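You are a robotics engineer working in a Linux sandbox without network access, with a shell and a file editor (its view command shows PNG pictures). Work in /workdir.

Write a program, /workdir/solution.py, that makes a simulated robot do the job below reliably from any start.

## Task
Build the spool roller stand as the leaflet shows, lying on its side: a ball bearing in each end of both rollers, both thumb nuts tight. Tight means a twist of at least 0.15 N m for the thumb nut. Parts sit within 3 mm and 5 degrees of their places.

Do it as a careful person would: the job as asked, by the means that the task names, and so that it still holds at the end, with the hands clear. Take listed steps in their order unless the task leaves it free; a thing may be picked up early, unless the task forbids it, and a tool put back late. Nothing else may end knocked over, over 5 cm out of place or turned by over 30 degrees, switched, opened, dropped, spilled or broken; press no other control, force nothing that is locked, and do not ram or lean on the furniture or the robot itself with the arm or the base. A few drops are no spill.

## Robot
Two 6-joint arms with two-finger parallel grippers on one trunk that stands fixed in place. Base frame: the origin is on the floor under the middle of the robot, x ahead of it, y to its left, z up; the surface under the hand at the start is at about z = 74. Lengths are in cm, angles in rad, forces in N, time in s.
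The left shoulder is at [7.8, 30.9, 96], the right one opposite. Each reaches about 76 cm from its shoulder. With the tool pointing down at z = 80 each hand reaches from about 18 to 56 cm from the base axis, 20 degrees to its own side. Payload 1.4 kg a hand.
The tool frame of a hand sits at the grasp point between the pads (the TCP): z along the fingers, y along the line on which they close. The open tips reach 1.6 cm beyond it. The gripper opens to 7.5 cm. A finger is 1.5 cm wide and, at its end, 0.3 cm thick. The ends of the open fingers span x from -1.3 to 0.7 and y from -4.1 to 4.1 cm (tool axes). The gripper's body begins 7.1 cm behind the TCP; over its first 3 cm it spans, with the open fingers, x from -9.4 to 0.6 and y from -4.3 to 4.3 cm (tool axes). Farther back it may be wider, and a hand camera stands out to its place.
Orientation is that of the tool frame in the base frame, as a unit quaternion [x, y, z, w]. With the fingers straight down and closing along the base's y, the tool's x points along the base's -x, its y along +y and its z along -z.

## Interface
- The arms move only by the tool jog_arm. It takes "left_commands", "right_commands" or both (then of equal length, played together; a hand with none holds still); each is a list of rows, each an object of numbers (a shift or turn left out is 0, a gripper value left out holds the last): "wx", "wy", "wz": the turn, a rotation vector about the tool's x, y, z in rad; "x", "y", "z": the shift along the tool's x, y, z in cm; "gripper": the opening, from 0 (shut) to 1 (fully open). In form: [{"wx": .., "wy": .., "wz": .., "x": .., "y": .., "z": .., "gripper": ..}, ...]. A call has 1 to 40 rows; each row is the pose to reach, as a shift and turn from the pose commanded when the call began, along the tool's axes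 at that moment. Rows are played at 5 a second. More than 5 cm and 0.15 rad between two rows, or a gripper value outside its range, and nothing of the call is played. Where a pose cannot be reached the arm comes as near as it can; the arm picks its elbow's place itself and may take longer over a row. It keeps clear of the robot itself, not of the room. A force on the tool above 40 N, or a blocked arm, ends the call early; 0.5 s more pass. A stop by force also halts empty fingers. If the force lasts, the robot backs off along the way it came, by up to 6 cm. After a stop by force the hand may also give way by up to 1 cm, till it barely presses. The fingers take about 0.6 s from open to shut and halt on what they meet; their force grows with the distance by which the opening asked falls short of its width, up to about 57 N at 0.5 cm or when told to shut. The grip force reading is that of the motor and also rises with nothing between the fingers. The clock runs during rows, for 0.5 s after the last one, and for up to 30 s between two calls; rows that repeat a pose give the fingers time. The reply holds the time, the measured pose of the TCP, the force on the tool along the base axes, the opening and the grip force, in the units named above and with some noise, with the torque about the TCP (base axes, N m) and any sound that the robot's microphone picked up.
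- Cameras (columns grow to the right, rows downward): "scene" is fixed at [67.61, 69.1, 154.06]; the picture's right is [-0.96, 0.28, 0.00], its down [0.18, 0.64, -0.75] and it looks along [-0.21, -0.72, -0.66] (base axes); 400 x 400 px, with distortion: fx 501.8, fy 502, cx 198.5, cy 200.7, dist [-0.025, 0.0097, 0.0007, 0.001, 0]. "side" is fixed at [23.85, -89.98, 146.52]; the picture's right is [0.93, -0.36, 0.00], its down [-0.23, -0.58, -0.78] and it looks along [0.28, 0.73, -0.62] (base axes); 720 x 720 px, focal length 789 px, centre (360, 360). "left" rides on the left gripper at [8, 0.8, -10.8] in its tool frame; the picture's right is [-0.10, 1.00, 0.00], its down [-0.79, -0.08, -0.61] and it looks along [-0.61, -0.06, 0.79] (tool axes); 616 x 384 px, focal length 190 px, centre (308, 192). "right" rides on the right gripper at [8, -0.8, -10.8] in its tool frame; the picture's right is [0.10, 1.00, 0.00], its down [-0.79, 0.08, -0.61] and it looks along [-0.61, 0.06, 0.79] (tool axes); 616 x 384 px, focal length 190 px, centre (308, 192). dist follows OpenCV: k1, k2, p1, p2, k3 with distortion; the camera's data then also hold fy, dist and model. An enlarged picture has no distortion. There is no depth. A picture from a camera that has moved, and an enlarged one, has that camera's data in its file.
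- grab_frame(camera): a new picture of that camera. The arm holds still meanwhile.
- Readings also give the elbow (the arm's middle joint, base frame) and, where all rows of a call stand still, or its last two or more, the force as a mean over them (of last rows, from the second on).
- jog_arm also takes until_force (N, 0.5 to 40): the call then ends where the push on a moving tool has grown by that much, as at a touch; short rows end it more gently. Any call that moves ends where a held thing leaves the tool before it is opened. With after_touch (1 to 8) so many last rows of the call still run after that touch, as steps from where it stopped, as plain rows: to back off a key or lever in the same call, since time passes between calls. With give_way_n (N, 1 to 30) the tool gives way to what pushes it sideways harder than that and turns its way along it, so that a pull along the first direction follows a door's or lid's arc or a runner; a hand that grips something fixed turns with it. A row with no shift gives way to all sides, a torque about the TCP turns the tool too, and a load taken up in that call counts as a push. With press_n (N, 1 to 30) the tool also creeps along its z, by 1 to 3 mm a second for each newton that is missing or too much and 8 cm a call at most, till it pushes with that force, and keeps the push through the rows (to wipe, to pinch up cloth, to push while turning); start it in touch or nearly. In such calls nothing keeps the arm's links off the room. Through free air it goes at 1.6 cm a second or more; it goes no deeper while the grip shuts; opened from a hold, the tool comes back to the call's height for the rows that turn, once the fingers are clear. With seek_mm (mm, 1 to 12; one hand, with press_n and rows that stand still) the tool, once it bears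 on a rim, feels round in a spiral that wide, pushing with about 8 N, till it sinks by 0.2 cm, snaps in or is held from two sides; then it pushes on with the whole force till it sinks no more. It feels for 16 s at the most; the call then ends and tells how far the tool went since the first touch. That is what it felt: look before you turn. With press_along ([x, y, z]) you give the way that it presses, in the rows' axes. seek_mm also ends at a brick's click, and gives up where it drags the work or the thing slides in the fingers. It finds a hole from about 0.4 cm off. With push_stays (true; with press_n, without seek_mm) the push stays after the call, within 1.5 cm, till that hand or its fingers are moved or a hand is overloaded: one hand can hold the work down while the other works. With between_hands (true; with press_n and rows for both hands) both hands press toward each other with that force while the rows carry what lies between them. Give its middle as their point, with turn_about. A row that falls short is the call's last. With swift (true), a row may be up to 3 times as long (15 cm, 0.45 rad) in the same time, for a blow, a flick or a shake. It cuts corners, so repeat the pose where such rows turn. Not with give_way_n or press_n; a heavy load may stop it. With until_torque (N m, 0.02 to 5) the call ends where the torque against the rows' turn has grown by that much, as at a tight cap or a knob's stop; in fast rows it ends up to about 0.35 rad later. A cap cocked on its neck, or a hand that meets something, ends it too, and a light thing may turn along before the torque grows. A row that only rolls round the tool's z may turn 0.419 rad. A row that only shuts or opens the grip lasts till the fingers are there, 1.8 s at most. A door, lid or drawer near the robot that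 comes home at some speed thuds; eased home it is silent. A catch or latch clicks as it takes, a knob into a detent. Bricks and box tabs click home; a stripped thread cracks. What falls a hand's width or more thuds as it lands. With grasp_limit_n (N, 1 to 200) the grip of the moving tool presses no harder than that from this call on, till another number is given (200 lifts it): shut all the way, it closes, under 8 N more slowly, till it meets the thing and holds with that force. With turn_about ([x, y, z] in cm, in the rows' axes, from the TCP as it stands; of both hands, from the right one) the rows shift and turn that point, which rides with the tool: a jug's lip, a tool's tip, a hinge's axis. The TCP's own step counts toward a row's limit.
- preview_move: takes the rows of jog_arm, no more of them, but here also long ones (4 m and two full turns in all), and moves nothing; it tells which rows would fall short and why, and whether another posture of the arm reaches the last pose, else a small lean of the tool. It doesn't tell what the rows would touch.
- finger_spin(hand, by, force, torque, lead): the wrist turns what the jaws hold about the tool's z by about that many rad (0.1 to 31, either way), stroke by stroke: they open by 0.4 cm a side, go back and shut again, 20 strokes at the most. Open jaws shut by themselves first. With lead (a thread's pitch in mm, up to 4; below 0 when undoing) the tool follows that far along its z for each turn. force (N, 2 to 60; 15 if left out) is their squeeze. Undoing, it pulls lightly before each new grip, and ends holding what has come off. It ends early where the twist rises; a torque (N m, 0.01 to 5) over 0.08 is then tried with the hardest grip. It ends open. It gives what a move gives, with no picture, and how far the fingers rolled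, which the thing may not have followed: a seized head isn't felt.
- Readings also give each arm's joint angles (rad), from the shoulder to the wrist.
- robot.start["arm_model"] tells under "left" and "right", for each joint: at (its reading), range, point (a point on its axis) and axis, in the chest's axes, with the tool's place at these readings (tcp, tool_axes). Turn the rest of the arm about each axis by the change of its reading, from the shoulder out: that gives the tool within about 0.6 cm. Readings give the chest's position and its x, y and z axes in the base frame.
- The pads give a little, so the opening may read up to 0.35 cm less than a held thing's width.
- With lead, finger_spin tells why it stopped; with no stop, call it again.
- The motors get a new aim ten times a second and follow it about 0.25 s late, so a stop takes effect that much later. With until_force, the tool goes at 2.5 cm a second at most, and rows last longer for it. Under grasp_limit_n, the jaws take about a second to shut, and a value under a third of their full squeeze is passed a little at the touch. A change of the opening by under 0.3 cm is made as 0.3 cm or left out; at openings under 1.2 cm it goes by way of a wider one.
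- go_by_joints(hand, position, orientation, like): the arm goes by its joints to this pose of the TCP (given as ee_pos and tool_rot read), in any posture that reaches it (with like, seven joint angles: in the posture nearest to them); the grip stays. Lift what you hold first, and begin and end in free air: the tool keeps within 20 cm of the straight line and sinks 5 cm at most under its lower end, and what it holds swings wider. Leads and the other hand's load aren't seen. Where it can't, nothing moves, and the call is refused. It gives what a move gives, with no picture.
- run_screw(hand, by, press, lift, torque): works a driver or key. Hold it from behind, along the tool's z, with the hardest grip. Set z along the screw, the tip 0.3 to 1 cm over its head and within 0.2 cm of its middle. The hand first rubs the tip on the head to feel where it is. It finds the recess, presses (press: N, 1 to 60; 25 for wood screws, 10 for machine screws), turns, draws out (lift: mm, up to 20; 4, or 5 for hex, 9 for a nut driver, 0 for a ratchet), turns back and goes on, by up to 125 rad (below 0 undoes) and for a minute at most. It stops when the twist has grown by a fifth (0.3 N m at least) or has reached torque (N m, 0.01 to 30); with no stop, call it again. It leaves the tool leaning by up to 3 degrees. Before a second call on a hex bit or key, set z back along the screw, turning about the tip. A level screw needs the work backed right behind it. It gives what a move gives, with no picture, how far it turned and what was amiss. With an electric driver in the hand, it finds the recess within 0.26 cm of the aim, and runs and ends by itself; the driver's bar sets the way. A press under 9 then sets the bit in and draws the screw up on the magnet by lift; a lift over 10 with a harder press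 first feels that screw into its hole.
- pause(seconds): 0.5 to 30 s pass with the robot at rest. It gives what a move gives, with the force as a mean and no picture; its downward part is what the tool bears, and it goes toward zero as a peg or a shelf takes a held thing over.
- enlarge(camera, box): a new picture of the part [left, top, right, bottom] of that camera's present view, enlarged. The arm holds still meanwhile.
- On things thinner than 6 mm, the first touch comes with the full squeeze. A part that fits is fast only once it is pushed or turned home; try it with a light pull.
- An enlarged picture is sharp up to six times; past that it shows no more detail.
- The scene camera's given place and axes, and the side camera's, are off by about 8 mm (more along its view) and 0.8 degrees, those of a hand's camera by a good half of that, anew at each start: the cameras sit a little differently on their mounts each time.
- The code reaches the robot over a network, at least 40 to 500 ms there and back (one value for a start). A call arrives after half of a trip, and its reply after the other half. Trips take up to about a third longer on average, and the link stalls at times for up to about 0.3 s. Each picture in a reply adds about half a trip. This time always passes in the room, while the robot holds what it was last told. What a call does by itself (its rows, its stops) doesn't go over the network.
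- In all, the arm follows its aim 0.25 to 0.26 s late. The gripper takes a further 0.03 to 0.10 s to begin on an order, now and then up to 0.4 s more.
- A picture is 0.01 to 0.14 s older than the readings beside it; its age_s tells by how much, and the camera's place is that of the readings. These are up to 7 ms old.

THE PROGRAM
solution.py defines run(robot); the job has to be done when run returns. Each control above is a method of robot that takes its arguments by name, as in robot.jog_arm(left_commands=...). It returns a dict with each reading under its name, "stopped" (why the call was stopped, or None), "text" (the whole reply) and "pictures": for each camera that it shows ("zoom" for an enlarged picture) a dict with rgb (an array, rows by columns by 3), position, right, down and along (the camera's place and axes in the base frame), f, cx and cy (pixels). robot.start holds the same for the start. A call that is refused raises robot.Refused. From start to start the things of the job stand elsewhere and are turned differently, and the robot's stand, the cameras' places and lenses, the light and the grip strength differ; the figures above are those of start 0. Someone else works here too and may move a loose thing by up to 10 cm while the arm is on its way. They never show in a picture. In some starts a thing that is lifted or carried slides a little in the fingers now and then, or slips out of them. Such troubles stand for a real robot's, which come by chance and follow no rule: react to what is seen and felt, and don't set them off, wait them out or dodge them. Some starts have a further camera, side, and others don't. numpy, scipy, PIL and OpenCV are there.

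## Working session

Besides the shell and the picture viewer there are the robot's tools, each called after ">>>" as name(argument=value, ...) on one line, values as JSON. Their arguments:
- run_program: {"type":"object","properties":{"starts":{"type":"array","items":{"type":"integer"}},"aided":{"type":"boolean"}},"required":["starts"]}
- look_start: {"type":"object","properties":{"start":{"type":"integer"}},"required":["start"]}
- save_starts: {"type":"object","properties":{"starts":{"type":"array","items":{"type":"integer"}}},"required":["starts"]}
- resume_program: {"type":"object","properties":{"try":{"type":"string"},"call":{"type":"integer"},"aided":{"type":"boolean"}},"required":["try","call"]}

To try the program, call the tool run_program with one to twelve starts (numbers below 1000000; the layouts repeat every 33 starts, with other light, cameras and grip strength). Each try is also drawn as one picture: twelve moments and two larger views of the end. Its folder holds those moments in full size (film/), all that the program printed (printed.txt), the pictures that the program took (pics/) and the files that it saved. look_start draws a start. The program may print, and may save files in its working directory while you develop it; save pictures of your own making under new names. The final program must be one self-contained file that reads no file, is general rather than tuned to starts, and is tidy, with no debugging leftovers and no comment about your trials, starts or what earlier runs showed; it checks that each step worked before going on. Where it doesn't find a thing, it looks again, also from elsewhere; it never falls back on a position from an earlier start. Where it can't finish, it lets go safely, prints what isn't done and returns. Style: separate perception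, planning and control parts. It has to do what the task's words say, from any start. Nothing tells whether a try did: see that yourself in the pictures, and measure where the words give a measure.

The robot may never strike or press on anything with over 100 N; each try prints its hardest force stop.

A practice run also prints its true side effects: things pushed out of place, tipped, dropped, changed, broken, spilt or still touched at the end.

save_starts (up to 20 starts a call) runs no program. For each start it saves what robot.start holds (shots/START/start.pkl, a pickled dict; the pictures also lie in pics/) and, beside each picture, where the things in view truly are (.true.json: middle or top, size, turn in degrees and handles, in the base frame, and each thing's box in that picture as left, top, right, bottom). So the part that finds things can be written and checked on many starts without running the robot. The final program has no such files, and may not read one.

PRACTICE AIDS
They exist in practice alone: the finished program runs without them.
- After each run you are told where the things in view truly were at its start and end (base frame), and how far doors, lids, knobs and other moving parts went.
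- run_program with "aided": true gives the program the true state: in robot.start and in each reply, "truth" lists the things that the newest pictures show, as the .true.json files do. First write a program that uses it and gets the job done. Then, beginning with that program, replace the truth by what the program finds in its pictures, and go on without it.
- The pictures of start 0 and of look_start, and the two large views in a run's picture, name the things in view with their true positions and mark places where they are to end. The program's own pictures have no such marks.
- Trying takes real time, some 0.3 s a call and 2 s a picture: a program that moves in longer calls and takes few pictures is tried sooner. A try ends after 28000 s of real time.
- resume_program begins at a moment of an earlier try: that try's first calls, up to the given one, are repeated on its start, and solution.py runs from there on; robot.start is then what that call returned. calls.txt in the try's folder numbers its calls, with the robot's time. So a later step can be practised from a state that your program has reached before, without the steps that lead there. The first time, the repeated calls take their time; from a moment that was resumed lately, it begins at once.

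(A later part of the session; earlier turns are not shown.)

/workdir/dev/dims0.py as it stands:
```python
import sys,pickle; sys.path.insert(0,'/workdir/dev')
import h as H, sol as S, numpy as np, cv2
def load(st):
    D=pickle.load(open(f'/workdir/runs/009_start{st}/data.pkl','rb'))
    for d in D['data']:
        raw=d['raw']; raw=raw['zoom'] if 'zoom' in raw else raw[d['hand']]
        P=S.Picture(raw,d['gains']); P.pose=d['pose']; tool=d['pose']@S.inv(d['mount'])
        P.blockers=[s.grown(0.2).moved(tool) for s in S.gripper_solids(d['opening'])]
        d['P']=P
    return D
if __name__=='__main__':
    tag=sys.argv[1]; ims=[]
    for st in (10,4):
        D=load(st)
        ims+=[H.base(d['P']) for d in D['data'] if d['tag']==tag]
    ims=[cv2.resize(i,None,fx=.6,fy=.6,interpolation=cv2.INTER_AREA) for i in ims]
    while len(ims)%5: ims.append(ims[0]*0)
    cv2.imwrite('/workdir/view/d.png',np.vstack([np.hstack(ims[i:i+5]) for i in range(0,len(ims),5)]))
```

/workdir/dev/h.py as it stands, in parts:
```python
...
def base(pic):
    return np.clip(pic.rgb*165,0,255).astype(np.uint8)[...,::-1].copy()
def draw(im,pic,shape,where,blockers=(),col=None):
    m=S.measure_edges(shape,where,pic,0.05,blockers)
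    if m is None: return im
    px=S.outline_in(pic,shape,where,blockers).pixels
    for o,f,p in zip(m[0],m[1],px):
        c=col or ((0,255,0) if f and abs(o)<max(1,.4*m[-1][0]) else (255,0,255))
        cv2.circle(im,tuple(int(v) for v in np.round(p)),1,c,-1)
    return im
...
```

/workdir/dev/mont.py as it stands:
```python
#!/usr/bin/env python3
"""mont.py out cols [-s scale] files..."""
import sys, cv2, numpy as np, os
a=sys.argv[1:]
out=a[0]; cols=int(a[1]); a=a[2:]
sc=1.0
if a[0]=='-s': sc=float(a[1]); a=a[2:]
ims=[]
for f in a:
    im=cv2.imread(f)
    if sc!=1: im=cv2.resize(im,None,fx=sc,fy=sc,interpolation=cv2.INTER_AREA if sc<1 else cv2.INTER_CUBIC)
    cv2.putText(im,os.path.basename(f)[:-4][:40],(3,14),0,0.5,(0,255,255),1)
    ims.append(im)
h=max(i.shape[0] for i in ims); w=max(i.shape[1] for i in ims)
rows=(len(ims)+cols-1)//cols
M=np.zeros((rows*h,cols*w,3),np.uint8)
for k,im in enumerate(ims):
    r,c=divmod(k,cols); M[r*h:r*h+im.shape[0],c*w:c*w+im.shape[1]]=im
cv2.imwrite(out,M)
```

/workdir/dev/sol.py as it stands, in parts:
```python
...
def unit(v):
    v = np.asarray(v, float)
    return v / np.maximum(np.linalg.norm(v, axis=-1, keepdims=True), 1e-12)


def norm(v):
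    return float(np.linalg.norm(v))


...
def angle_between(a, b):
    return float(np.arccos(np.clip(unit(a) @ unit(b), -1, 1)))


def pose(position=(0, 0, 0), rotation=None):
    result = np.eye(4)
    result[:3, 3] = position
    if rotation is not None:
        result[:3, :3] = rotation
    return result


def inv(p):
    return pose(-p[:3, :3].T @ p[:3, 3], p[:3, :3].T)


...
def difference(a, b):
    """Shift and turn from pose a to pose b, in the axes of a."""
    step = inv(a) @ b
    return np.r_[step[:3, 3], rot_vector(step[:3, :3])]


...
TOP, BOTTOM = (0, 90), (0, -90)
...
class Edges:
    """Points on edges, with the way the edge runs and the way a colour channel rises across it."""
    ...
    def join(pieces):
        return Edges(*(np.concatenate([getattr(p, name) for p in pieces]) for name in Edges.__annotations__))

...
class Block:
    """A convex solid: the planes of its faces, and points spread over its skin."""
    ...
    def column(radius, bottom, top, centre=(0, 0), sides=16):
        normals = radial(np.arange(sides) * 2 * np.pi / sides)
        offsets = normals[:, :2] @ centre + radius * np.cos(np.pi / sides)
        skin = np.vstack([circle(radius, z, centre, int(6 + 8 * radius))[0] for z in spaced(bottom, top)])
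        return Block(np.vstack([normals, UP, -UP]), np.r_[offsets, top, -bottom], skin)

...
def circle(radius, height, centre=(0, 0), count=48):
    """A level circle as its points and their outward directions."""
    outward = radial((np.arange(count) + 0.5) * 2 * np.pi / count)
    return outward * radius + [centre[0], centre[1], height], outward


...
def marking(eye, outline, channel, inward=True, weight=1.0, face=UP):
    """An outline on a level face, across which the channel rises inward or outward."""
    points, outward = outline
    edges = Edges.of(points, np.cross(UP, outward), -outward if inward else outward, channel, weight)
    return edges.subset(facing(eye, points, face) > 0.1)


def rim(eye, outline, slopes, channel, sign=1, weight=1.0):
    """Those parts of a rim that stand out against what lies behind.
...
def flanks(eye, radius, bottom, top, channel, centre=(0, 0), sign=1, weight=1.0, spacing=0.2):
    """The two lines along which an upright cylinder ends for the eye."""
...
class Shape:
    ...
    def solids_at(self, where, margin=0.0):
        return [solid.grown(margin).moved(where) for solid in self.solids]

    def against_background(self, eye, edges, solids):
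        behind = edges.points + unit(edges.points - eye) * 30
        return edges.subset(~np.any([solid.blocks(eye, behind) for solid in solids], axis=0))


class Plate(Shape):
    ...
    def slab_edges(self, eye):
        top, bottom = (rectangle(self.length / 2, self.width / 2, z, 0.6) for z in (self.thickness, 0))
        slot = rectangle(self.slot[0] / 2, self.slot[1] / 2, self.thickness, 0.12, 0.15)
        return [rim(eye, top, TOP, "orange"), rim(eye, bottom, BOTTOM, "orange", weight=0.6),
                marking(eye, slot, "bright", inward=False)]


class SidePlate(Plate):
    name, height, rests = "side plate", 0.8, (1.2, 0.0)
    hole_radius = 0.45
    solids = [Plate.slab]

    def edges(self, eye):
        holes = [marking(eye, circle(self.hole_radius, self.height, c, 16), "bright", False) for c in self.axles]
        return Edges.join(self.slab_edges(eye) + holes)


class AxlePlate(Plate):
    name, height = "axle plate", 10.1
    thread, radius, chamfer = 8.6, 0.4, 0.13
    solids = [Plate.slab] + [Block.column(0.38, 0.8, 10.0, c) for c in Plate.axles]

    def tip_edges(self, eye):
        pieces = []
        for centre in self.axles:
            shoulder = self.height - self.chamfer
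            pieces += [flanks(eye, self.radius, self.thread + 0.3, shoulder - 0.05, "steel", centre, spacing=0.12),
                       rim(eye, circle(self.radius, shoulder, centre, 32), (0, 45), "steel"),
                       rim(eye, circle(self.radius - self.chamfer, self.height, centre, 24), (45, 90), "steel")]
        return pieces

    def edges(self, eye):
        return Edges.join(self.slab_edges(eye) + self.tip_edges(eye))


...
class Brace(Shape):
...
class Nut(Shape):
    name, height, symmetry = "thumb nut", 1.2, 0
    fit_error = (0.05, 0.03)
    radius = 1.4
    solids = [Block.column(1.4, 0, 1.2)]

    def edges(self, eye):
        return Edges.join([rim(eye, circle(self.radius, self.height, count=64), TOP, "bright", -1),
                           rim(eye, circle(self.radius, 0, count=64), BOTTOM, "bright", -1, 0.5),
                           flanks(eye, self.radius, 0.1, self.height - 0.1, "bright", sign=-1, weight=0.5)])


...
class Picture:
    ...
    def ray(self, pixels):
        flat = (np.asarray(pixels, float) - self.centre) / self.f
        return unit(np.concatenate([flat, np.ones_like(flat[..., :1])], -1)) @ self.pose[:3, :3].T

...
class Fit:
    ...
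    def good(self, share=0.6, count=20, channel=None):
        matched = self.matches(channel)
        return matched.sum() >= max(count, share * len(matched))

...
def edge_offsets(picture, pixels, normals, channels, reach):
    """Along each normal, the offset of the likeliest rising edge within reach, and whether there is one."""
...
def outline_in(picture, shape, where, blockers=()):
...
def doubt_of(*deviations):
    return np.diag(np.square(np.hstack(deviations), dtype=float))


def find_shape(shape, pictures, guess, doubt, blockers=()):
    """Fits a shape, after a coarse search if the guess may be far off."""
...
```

View /workdir/view/d.png

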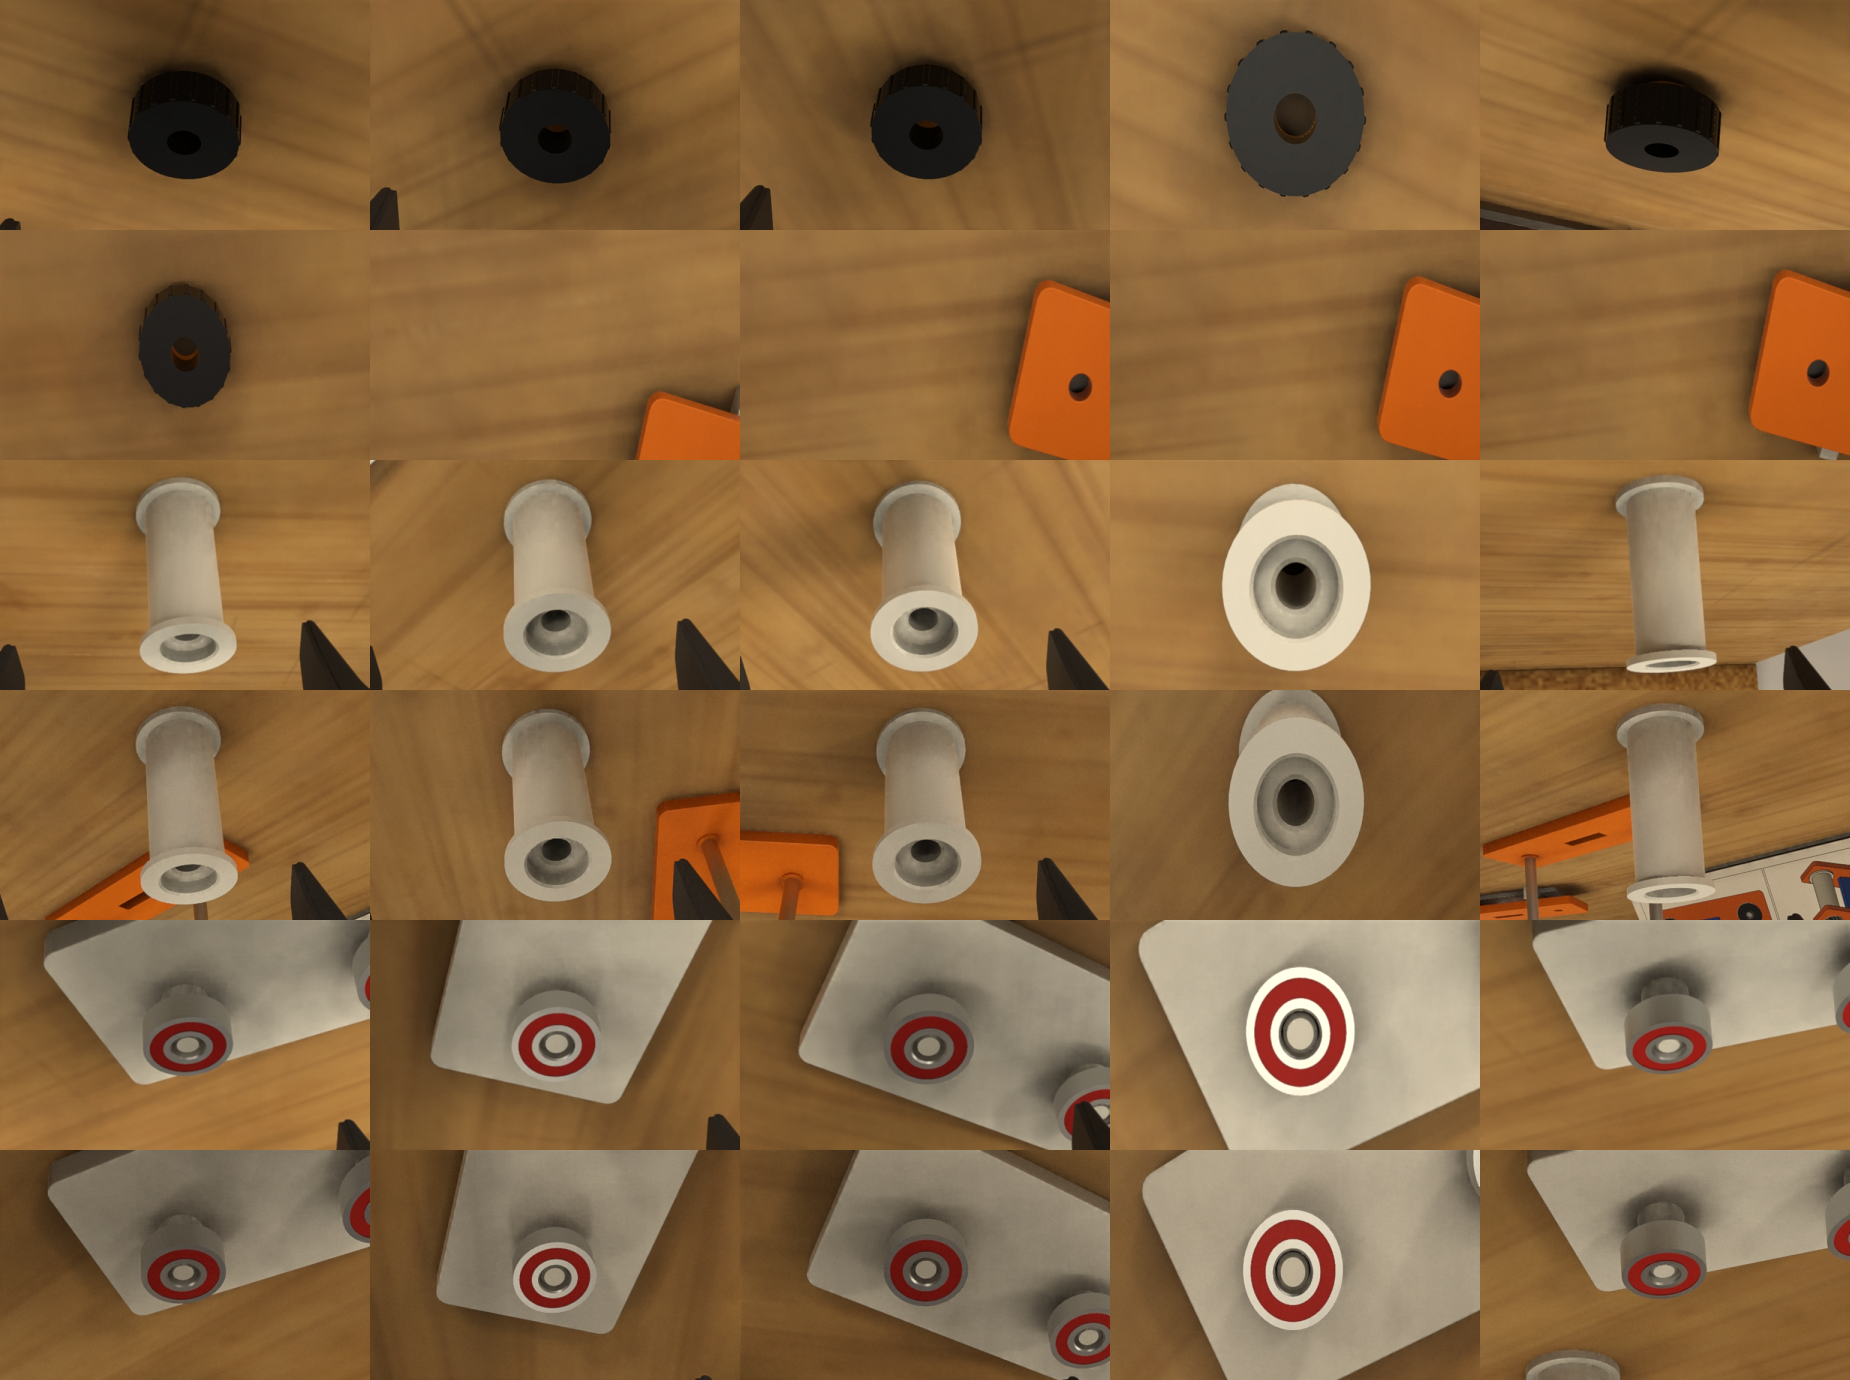

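```bash
cd /workdir && cat > dev/dims1.py <<'E'
import sys; sys.path.insert(0,'/workdir/dev')
from dims0 import *
DD={st:load(st) for st in (10,4)}
def label(pieces):
    for k,p in enumerate(pieces): p.weights=np.full(len(p.points),1+k*1e-4)
    return S.Edges.join(pieces)
def solve(shape,name,tags,npieces,centres=((0,0),),fixed=(),prior=(0.12,0.004),show=None):
    rows=[]; ims=[]; n=0
    for st,D in DD.items():
        for d in D['data']:
            if d['tag'] not in tags: continue
            P=d['P']; cands=[p for nm,p in D['things'] if nm==name]
            g=min(cands,key=lambda p:S.angle_between(p[:3,3]-P.pose[:3,3],P.ray(P.size/2)))
            bl=[s for nm,p in D['things'] if p is not g for s in {x.name:x for x in S.NEEDED}[nm].solids_at(p,.15)]
            dbt=S.doubt_of([prior[0]]*3,[prior[1]]*2,[prior[1] if shape.symmetry else 1e-4])
            F=S.find_shape(shape,[P],g,dbt*4,bl)
            if not F.good(.5): continue
            O=S.outline_in(P,shape,F.pose,bl); off,ok=S.edge_offsets(P,O.pixels,O.normals,O.edges.channels,max(2.5,.07*O.scale))
            ims.append(H.draw(H.base(P),P,shape,F.pose,bl))
            k=np.round((O.edges.weights-1)*1e4).astype(int); pts=O.edges.points
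            c=np.array(centres)[np.argmin(np.linalg.norm(pts[:,None,:2]-np.array(centres),axis=-1),1)]
            out=np.cross(O.edges.tangents,S.UP); vert=np.linalg.norm(out,axis=1)<.5
            rad=S.unit(np.c_[pts[:,:2]-c,0*k]); out=np.where(vert[:,None],rad,out*np.sign((out*np.where((np.linalg.norm(pts[:,:2]-c,axis=1)<.7)[:,None],rad,pts*[1,1,0])).sum(1))[:,None])
            rows.append((n,off[ok],O.slopes[ok],k[ok],(O.slopes[:,:3]*out).sum(1)[ok],O.slopes[ok,2],S.difference(g,F.pose),np.sqrt(np.diag(dbt)))); n+=1
    N=6*n+2*npieces; A=[];b=[]
    for i,off,sl,k,dr,dz,drift,sd in rows:
        a=np.zeros((len(off),N)); a[:,6*i:6*i+6]=sl; a[np.arange(len(k)),6*n+2*k]=dr; a[np.arange(len(k)),6*n+2*k+1]=dz; A.append(a); b.append(off)
    A=np.vstack(A); b=np.concatenate(b); sd=np.r_[np.concatenate([r[7] for r in rows]),[.2]*(2*npieces)]; x0=np.r_[np.concatenate([-r[6] for r in rows]),[0]*(2*npieces)]
    for j in fixed: sd[6*n+j]=1e-4
    w=np.ones(len(b))
    for _ in range(8):
        Hh=A.T@(A*w[:,None])/4+np.diag(sd**-2.); x=np.linalg.solve(Hh,A.T@(w*b)/4+x0/sd**2); r=b-A@x; w=1/(1+(r/.7)**2)
    e=np.sqrt(np.diag(np.linalg.inv(Hh)))
    print(name,n,'pics; rms',np.median(abs(r)).round(2),'mean pose shift',(x-x0)[:6*n].reshape(-1,6).mean(0).round(3))
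    for k in range(npieces): print('  piece',k,'dr %.3f dz %.3f  +- %.3f %.3f'%(*x[6*n+2*k:][:2],*e[6*n+2*k:][:2]),'n',int((A[:,6*n+2*k]!=0).sum()))
    if show:
        ims=[cv2.resize(i,None,fx=.75,fy=.75,interpolation=cv2.INTER_AREA) for i in ims[:12]]
        while len(ims)%4: ims.append(ims[0]*0)
        cv2.imwrite(f'/workdir/view/{show}.png',np.vstack([np.hstack(ims[i:i+4]) for i in range(0,len(ims),4)]))
from sol import *
class N(Nut):
    solids=[Block.column(1.38,.3,1.4)]
    def edges(s,eye): return label([rim(eye,circle(1.4,1.4,count=64),TOP,'bright',-1),rim(eye,circle(1.4,.3,count=64),BOTTOM,'bright',-1),flanks(eye,1.4,.4,1.3,'bright',sign=-1),marking(eye,circle(.42,1.4,count=24),'bright',False)])
class B(Bearing):
    def edges(s,eye): return label([marking(eye,circle(.95,.7),'red'),marking(eye,circle(.6,.7,count=32),'red',False)])
class R(Roller):
    def edges(s,eye):
        p=[flanks(eye,1.5,.5,6.9,'pale')]
        for z,f in((0,BOTTOM),(.3,TOP),(7.1,BOTTOM),(7.4,TOP)): p.append(s.against_background(eye,rim(eye,circle(1.9,z,count=64),f,'pale'),s.solids[:1]))
        return label(p+[marking(eye,circle(1.2,7.4),'bright',False)])
class SP(SidePlate):
    def edges(s,eye): return label(s.slab_edges(eye)+[Edges.join([marking(eye,circle(.45,.8,c,16),'bright',False) for c in s.axles])])
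class AP(AxlePlate):
    def edges(s,eye):
        t=s.tip_edges(eye); return label(s.slab_edges(eye)+[Edges.join([t[i],t[i+3]]) for i in range(3)])
if __name__=='__main__':
    solve(N(),'thumb nut',['thumb nut'],4,fixed=[1],show='n')
    solve(B(),'bearing',['bearing'],2,fixed=[1])
    solve(R(),'roller',['roller'],6,fixed=[9],show='r')
    solve(SP(),'side plate',['side plate'],4,Plate.axles,fixed=[1],show='s')
    solve(AP(),'axle plate',['axle plate'],6,Plate.axles,fixed=[1],show='a')
E
python3 dev/dims1.py; python3 dev/dims0.py tip
```

```text
Traceback (most recent call last):
  File "/workdir/dev/dims1.py", line 57, in <module>
    solve(N(),'thumb nut',['thumb nut'],4,fixed=[1],show='n')
    ~~~~~^^^^^^^^^^^^^^^^^^^^^^^^^^^^^^^^^^^^^^^^^^^^^^^^^^^^
  File "/workdir/dev/dims1.py", line 16, in solve
    F=S.find_shape(shape,[P],g,dbt*4,bl)
  File "/workdir/dev/h.py", line 35, in find
    if G.get('verbose',True): print(f"   fit {G['k']:3d} [{rob.n}] {shape.name[:10]:10s} {F.matched.sum():3d}/{len(F.matched):3d} at {F.pose[:3,3]} d {d[:3]} {d[3:]/S.DEG} sd {np.sqrt(np.diag(doubt))[:3]}")
                                                           ^^^^^
AttributeError: 'NoneType' object has no attribute 'n'
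```

View /workdir/view/a.png

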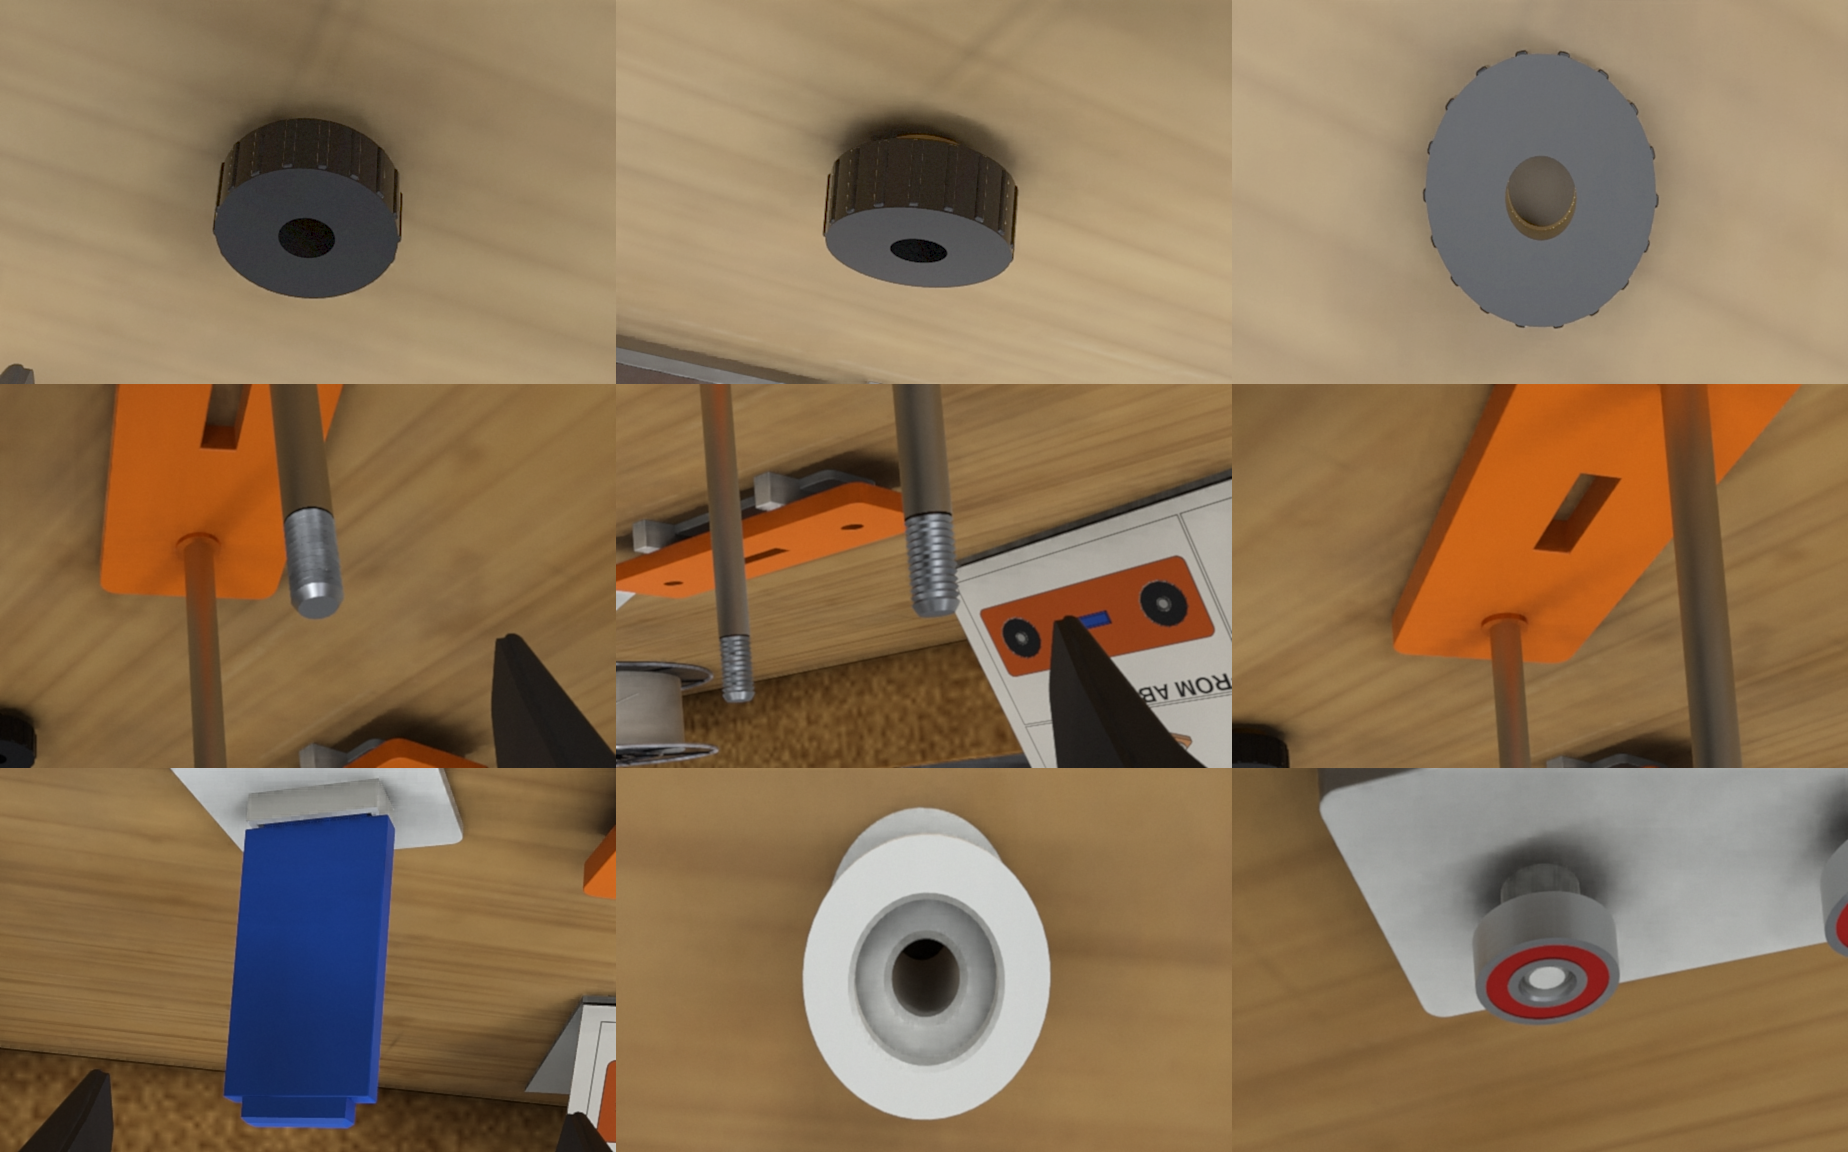

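View /workdir/view/s.png

```text
The path /workdir/view/s.png does not exist. Please provide a valid path.
```

```bash
cd /workdir && sed -i 's/^DD=/H.G.update(verbose=False,save=False)\nDD=/' dev/dims1.py && python3 dev/dims1.py
```

```text
thumb nut 6 pics; rms 0.18 mean pose shift [ 0.01 -0.03 -0.01 -0.    0.   -0.  ]
  piece 0 dr 0.004 dz -0.000  +- 0.006 0.000 n 231
  piece 1 dr 0.003 dz 0.107  +- 0.007 0.016 n 149
  piece 2 dr 0.030 dz 0.000  +- 0.009 0.200 n 40
  piece 3 dr 0.013 dz 0.010  +- 0.003 0.010 n 135
bearing 10 pics; rms 0.2 mean pose shift [ 0.   -0.04 -0.04 -0.    0.    0.  ]
  piece 0 dr -0.017 dz -0.000  +- 0.003 0.000 n 480
  piece 1 dr 0.017 dz 0.002  +- 0.002 0.004 n 320
roller 10 pics; rms 0.14 mean pose shift [-0.01 -0.02 -0.04  0.    0.    0.  ]
  piece 0 dr 0.007 dz 0.000  +- 0.004 0.200 n 388
  piece 1 dr -0.001 dz -0.022  +- 0.008 0.021 n 271
  piece 2 dr 0.006 dz -0.011  +- 0.008 0.025 n 127
  piece 3 dr -0.009 dz -0.026  +- 0.007 0.016 n 133
  piece 4 dr -0.002 dz -0.000  +- 0.005 0.000 n 361
  piece 5 dr 0.002 dz -0.002  +- 0.004 0.008 n 472
side plate 10 pics; rms 0.15 mean pose shift [-0.01  0.05  0.01  0.    0.   -0.  ]
  piece 0 dr 0.003 dz 0.000  +- 0.009 0.000 n 725
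  piece 1 dr -0.007 dz 0.015  +- 0.008 0.014 n 553
  piece 2 dr -0.014 dz 0.000  +- 0.004 0.010 n 460
  piece 3 dr -0.033 dz 0.040  +- 0.011 0.015 n 238
axle plate 10 pics; rms 0.18 mean pose shift [-0.03 -0.01  0.04  0.   -0.   -0.  ]
  piece 0 dr 0.021 dz 0.000  +- 0.008 0.000 n 694
  piece 1 dr -0.038 dz 0.071  +- 0.014 0.029 n 471
  piece 2 dr -0.023 dz 0.047  +- 0.005 0.016 n 411
  piece 3 dr -0.001 dz 0.000  +- 0.008 0.200 n 235
  piece 4 dr -0.053 dz 0.106  +- 0.023 0.048 n 130
  piece 5 dr 0.128 dz 0.008  +- 0.068 0.042 n 81
```

View /workdir/view/a.png

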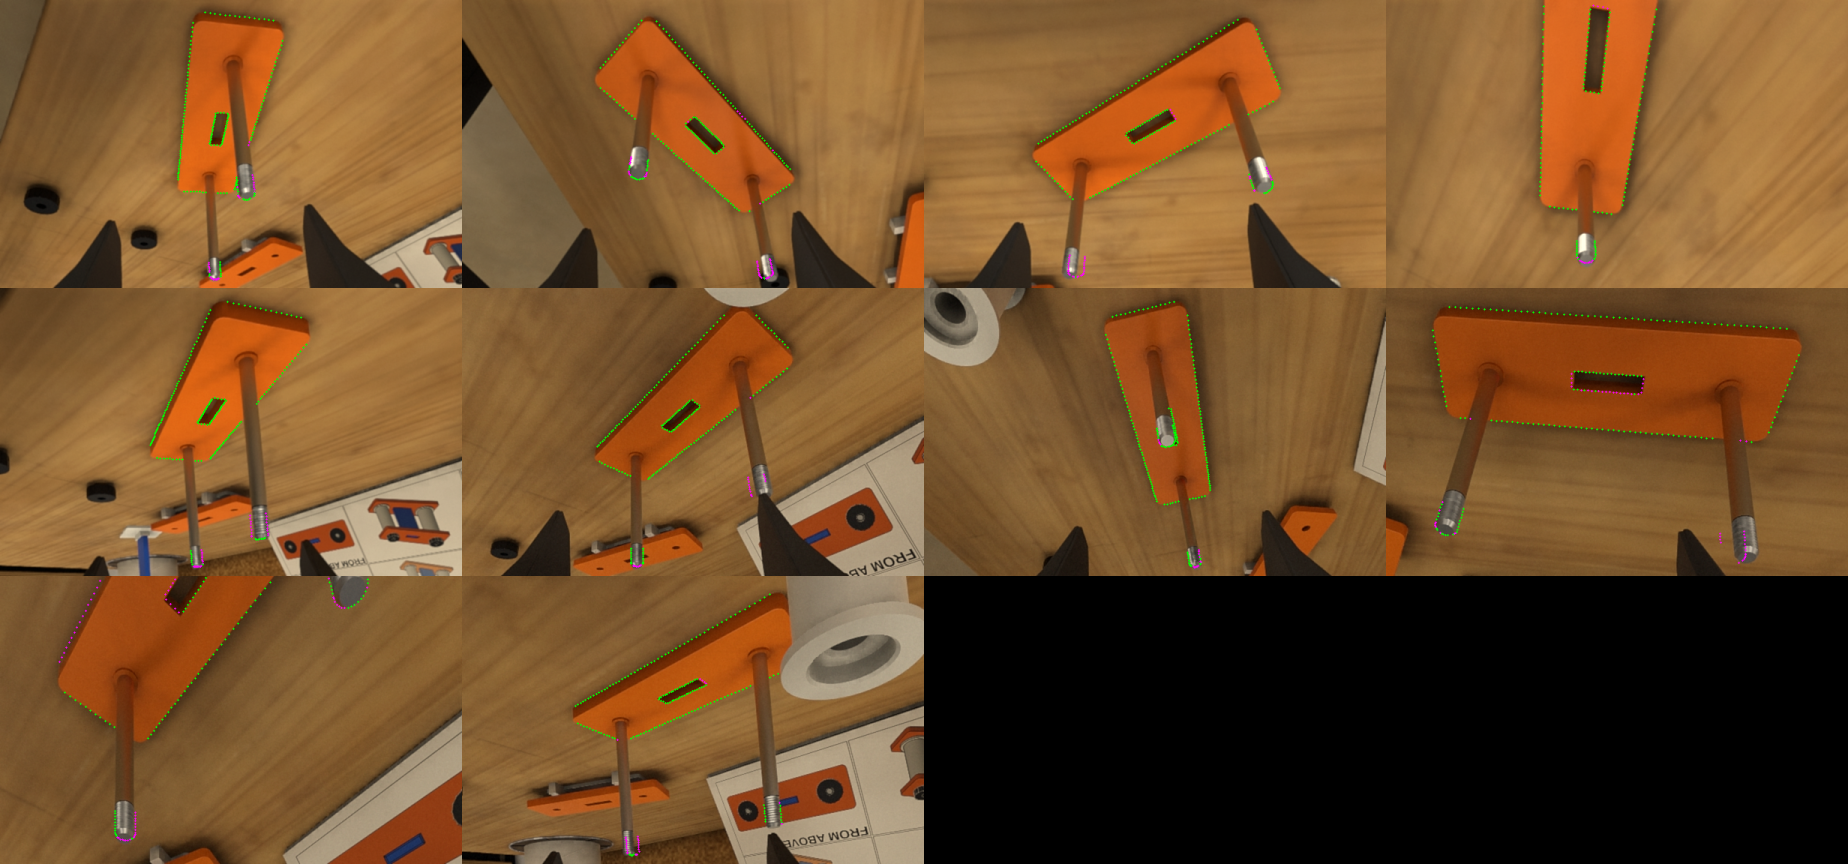

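View /workdir/view/s.png

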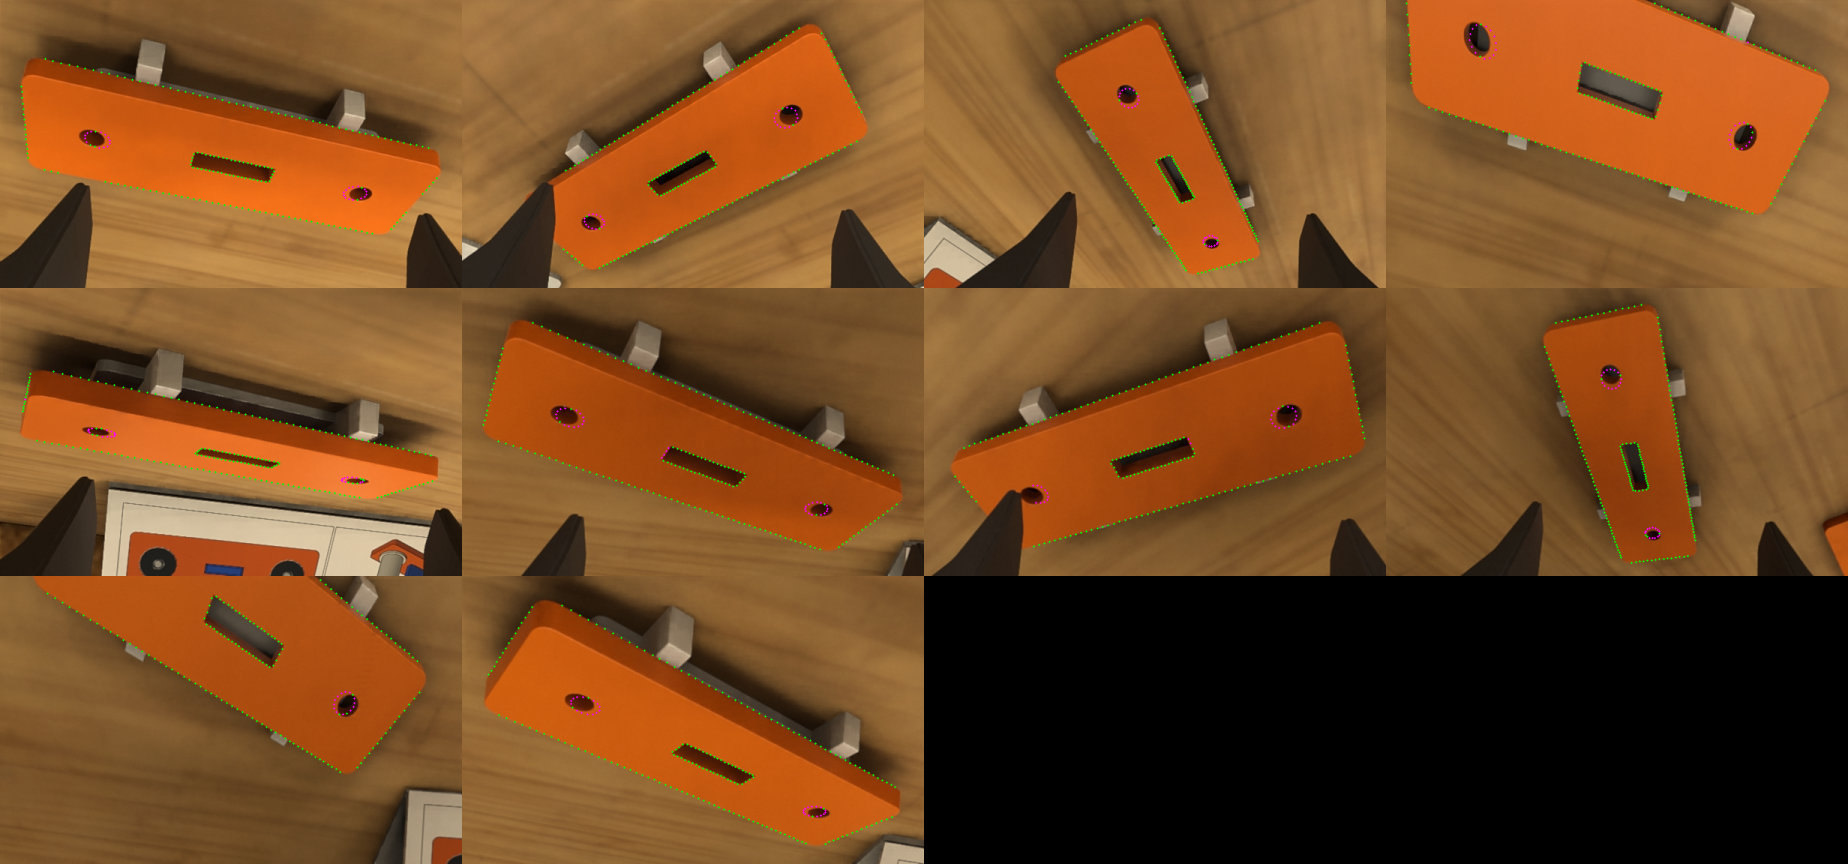

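```bash
cd /workdir && cat > dev/dims2.py <<'E'
from dims1 import *
for a in (5.1,5.15,5.2):
    Plate.axles=((-a,0.),(a,0.)); AxlePlate.solids=[Plate.slab]+[Block.column(0.38,0.8,9.9,c) for c in Plate.axles]
    print('=====',a)
    solve(SP(),'side plate',['side plate'],4,Plate.axles,fixed=[1],show='s%d'%(a*100))
    solve(AP(),'axle plate',['axle plate'],6,Plate.axles,fixed=[1],show='a%d'%(a*100))
E
cd dev; python3 dims2.py; python3 -c "
import pickle
D=pickle.load(open('/workdir/runs/009_start10/data.pkl','rb'))
for t in D['truth']: print(t)"
```

```text
===== 5.1
side plate 10 pics; rms 0.17 mean pose shift [-0.01  0.04  0.02  0.    0.   -0.  ]
  piece 0 dr -0.002 dz 0.000  +- 0.009 0.000 n 725
  piece 1 dr -0.010 dz 0.015  +- 0.008 0.014 n 553
  piece 2 dr -0.014 dz -0.000  +- 0.004 0.010 n 460
  piece 3 dr -0.045 dz 0.016  +- 0.008 0.013 n 297
axle plate 10 pics; rms 0.16 mean pose shift [-0.01  0.01  0.02 -0.   -0.   -0.  ]
  piece 0 dr 0.014 dz 0.000  +- 0.008 0.000 n 699
  piece 1 dr -0.025 dz 0.065  +- 0.013 0.027 n 471
  piece 2 dr -0.022 dz 0.032  +- 0.005 0.015 n 411
  piece 3 dr -0.007 dz -0.000  +- 0.006 0.200 n 271
  piece 4 dr -0.044 dz 0.133  +- 0.018 0.041 n 148
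  piece 5 dr 0.111 dz 0.010  +- 0.058 0.038 n 86
===== 5.15
side plate 10 pics; rms 0.17 mean pose shift [-0.    0.04  0.03  0.    0.   -0.  ]
  piece 0 dr -0.005 dz 0.000  +- 0.009 0.000 n 725
  piece 1 dr -0.012 dz 0.013  +- 0.008 0.014 n 553
  piece 2 dr -0.015 dz -0.001  +- 0.004 0.010 n 460
  piece 3 dr -0.024 dz 0.004  +- 0.006 0.011 n 297
axle plate 10 pics; rms 0.14 mean pose shift [ 0.    0.02  0.   -0.   -0.   -0.  ]
  piece 0 dr 0.014 dz -0.000  +- 0.008 0.000 n 700
  piece 1 dr -0.016 dz 0.063  +- 0.013 0.027 n 472
  piece 2 dr -0.022 dz 0.024  +- 0.005 0.015 n 413
  piece 3 dr -0.002 dz -0.000  +- 0.005 0.200 n 281
  piece 4 dr -0.048 dz 0.133  +- 0.016 0.038 n 154
  piece 5 dr 0.088 dz 0.023  +- 0.054 0.036 n 87
===== 5.2
side plate 10 pics; rms 0.14 mean pose shift [-0.01  0.05  0.01  0.   -0.   -0.  ]
  piece 0 dr 0.003 dz 0.000  +- 0.008 0.000 n 725
  piece 1 dr -0.007 dz 0.016  +- 0.007 0.013 n 553
  piece 2 dr -0.014 dz 0.001  +- 0.004 0.009 n 460
  piece 3 dr -0.014 dz -0.001  +- 0.004 0.010 n 296
axle plate 10 pics; rms 0.13 mean pose shift [ 0.02  0.04 -0.02 -0.    0.   -0.  ]
  piece 0 dr 0.017 dz -0.000  +- 0.008 0.000 n 700
  piece 1 dr -0.009 dz 0.051  +- 0.013 0.026 n 473
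  piece 2 dr -0.020 dz 0.014  +- 0.005 0.015 n 412
  piece 3 dr -0.001 dz -0.000  +- 0.005 0.200 n 282
  piece 4 dr -0.060 dz 0.140  +- 0.015 0.035 n 156
  piece 5 dr 0.057 dz 0.040  +- 0.052 0.035 n 87
{'name': 'axle plate', 'centre': [35.2, -3.2, 79.0], 'size': [15.0, 5.0, 10.1], 'yaw': -61.0, 'tilt': 0, 'foot_top_z': [74.0, 84.1]}
{'name': 'ball bearing', 'centre': [34.7, 32.8, 75.9], 'size': [2.2, 2.2, 0.7], 'yaw': -97.0, 'tilt': 0, 'foot_top_z': [75.6, 76.3]}
{'name': 'flanged roller', 'centre': [53.5, 11.5, 77.7], 'size': [3.8, 3.8, 7.4], 'yaw': 169.0, 'tilt': 0, 'foot_top_z': [74.0, 81.4]}
{'name': 'ball bearing', 'centre': [33.4, 22.5, 75.9], 'size': [2.2, 2.2, 0.7], 'yaw': -97.0, 'tilt': 0, 'foot_top_z': [75.6, 76.3]}
{'name': 'ball bearing', 'centre': [34.0, 27.6, 75.9], 'size': [2.2, 2.2, 0.7], 'yaw': -97.0, 'tilt': 0, 'foot_top_z': [75.6, 76.3]}
{'name': 'flanged roller', 'centre': [44.8, 36.3, 77.7], 'size': [3.8, 3.8, 7.4], 'yaw': 14.0, 'tilt': 0, 'foot_top_z': [74.0, 81.4]}
{'name': 'ball bearing', 'centre': [32.8, 17.3, 75.9], 'size': [2.2, 2.2, 0.7], 'yaw': -97.0, 'tilt': 0, 'foot_top_z': [75.6, 76.3]}
{'name': 'cross brace', 'centre': [54.9, -34.5, 79.0], 'size': [4.2, 0.8, 9.1], 'yaw': -63.0, 'tilt': 0, 'foot_top_z': [74.5, 83.6]}
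{'name': 'side plate', 'centre': [52.1, -19.4, 75.6], 'size': [15.0, 5.0, 0.8], 'yaw': -88.0, 'tilt': 0, 'foot_top_z': [75.2, 76.0]}
{'name': 'thumb nut', 'centre': [38.3, -20.4, 74.7], 'size': [2.8, 2.8, 1.4], 'yaw': -29.0, 'tilt': 0, 'foot_top_z': [74.0, 75.4]}
{'name': 'thumb nut', 'centre': [27.4, -18.7, 74.7], 'size': [2.8, 2.8, 1.4], 'yaw': 50.0, 'tilt': 0, 'foot_top_z': [74.0, 75.4]}
{'name': 'peg board', 'centre': [33.7, 25.1, 75.1], 'size': [20.8, 5.6, 2.2], 'yaw': -97.0, 'tilt': 0, 'foot_top_z': [74.0, 76.2]}
{'name': 'plate rest', 'centre': [52.1, -19.4, 74.6], 'size': [11.0, 6.4, 1.2], 'yaw': -88.0, 'tilt': 0, 'foot_top_z': [74.0, 75.2]}
{'name': 'brace holder', 'centre': [54.9, -34.5, 74.6], 'size': [7.0, 6.0, 1.2], 'yaw': -63.0, 'tilt': 0, 'foot_top_z': [74.0, 75.2]}
```

```bash
cd /workdir && cat > dev/dims2.py <<'E'
from dims1 import *
for a in (5.2,5.25):
    Plate.axles=((-a,0.),(a,0.)); AxlePlate.solids=[Plate.slab]+[Block.column(0.38,0.8,9.9,c) for c in Plate.axles]
    print('=====',a)
    solve(SP(),'side plate',['side plate'],4,Plate.axles,fixed=[1],show='s%d'%(a*100))
    solve(AP(),'axle plate',['axle plate'],6,Plate.axles,fixed=[1,8,10],show='a%d'%(a*100))
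a=5.2
Plate.axles=((-a,0.),(a,0.)); AxlePlate.solids=[Plate.slab]+[Block.column(0.38,0.8,9.9,c) for c in Plate.axles]
solve(AP(),'axle plate',['tip'],6,Plate.axles,fixed=[1],show='tip')
class BR(Brace):
    def edges(s,eye): return label([Brace.edges(s,eye)])
solve(BR(),'cross brace',['cross brace'],1,show='br')
E
cd dev; python3 dims2.py; python3 mont.py ../view/x.png 1 ../view/tip.png ../view/br.png
```

```text
===== 5.2
side plate 10 pics; rms 0.14 mean pose shift [-0.01  0.05  0.01  0.   -0.   -0.  ]
  piece 0 dr 0.003 dz 0.000  +- 0.008 0.000 n 725
  piece 1 dr -0.007 dz 0.016  +- 0.007 0.013 n 553
  piece 2 dr -0.014 dz 0.001  +- 0.004 0.009 n 460
  piece 3 dr -0.014 dz -0.001  +- 0.004 0.010 n 296
axle plate 10 pics; rms 0.13 mean pose shift [ 0.03  0.04 -0.02 -0.    0.   -0.  ]
  piece 0 dr 0.016 dz -0.000  +- 0.008 0.000 n 700
  piece 1 dr -0.010 dz 0.047  +- 0.013 0.026 n 473
  piece 2 dr -0.020 dz 0.013  +- 0.005 0.015 n 412
  piece 3 dr -0.001 dz -0.000  +- 0.005 0.200 n 282
  piece 4 dr -0.000 dz 0.044  +- 0.000 0.026 n 156
  piece 5 dr 0.000 dz 0.072  +- 0.000 0.021 n 87
===== 5.25
side plate 10 pics; rms 0.15 mean pose shift [-0.01  0.08 -0.03 -0.    0.   -0.  ]
  piece 0 dr 0.016 dz -0.000  +- 0.008 0.000 n 725
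  piece 1 dr 0.001 dz 0.016  +- 0.008 0.014 n 553
  piece 2 dr -0.012 dz 0.003  +- 0.004 0.010 n 460
  piece 3 dr -0.018 dz -0.006  +- 0.005 0.011 n 296
axle plate 10 pics; rms 0.14 mean pose shift [ 0.04  0.05 -0.05 -0.    0.   -0.  ]
  piece 0 dr 0.021 dz -0.000  +- 0.008 0.000 n 701
  piece 1 dr -0.004 dz 0.042  +- 0.013 0.027 n 473
  piece 2 dr -0.019 dz 0.008  +- 0.005 0.015 n 413
  piece 3 dr 0.004 dz -0.000  +- 0.006 0.200 n 283
  piece 4 dr -0.000 dz 0.047  +- 0.000 0.027 n 155
  piece 5 dr 0.000 dz 0.065  +- 0.000 0.021 n 87
axle plate 19 pics; rms 0.18 mean pose shift [ 0.01  0.03 -0.01 -0.    0.   -0.  ]
  piece 0 dr 0.005 dz -0.000  +- 0.007 0.000 n 325
  piece 1 dr -0.040 dz -0.120  +- 0.024 0.136 n 31
  piece 2 dr -0.013 dz 0.012  +- 0.004 0.021 n 187
  piece 3 dr -0.000 dz -0.000  +- 0.003 0.200 n 296
  piece 4 dr -0.027 dz 0.091  +- 0.010 0.027 n 157
  piece 5 dr 0.031 dz 0.071  +- 0.035 0.033 n 108
cross brace 10 pics; rms 0.29 mean pose shift [ 0.03 -0.01 -0.   -0.   -0.    0.  ]
  piece 0 dr -0.002 dz -0.011  +- 0.004 0.048 n 1578
```

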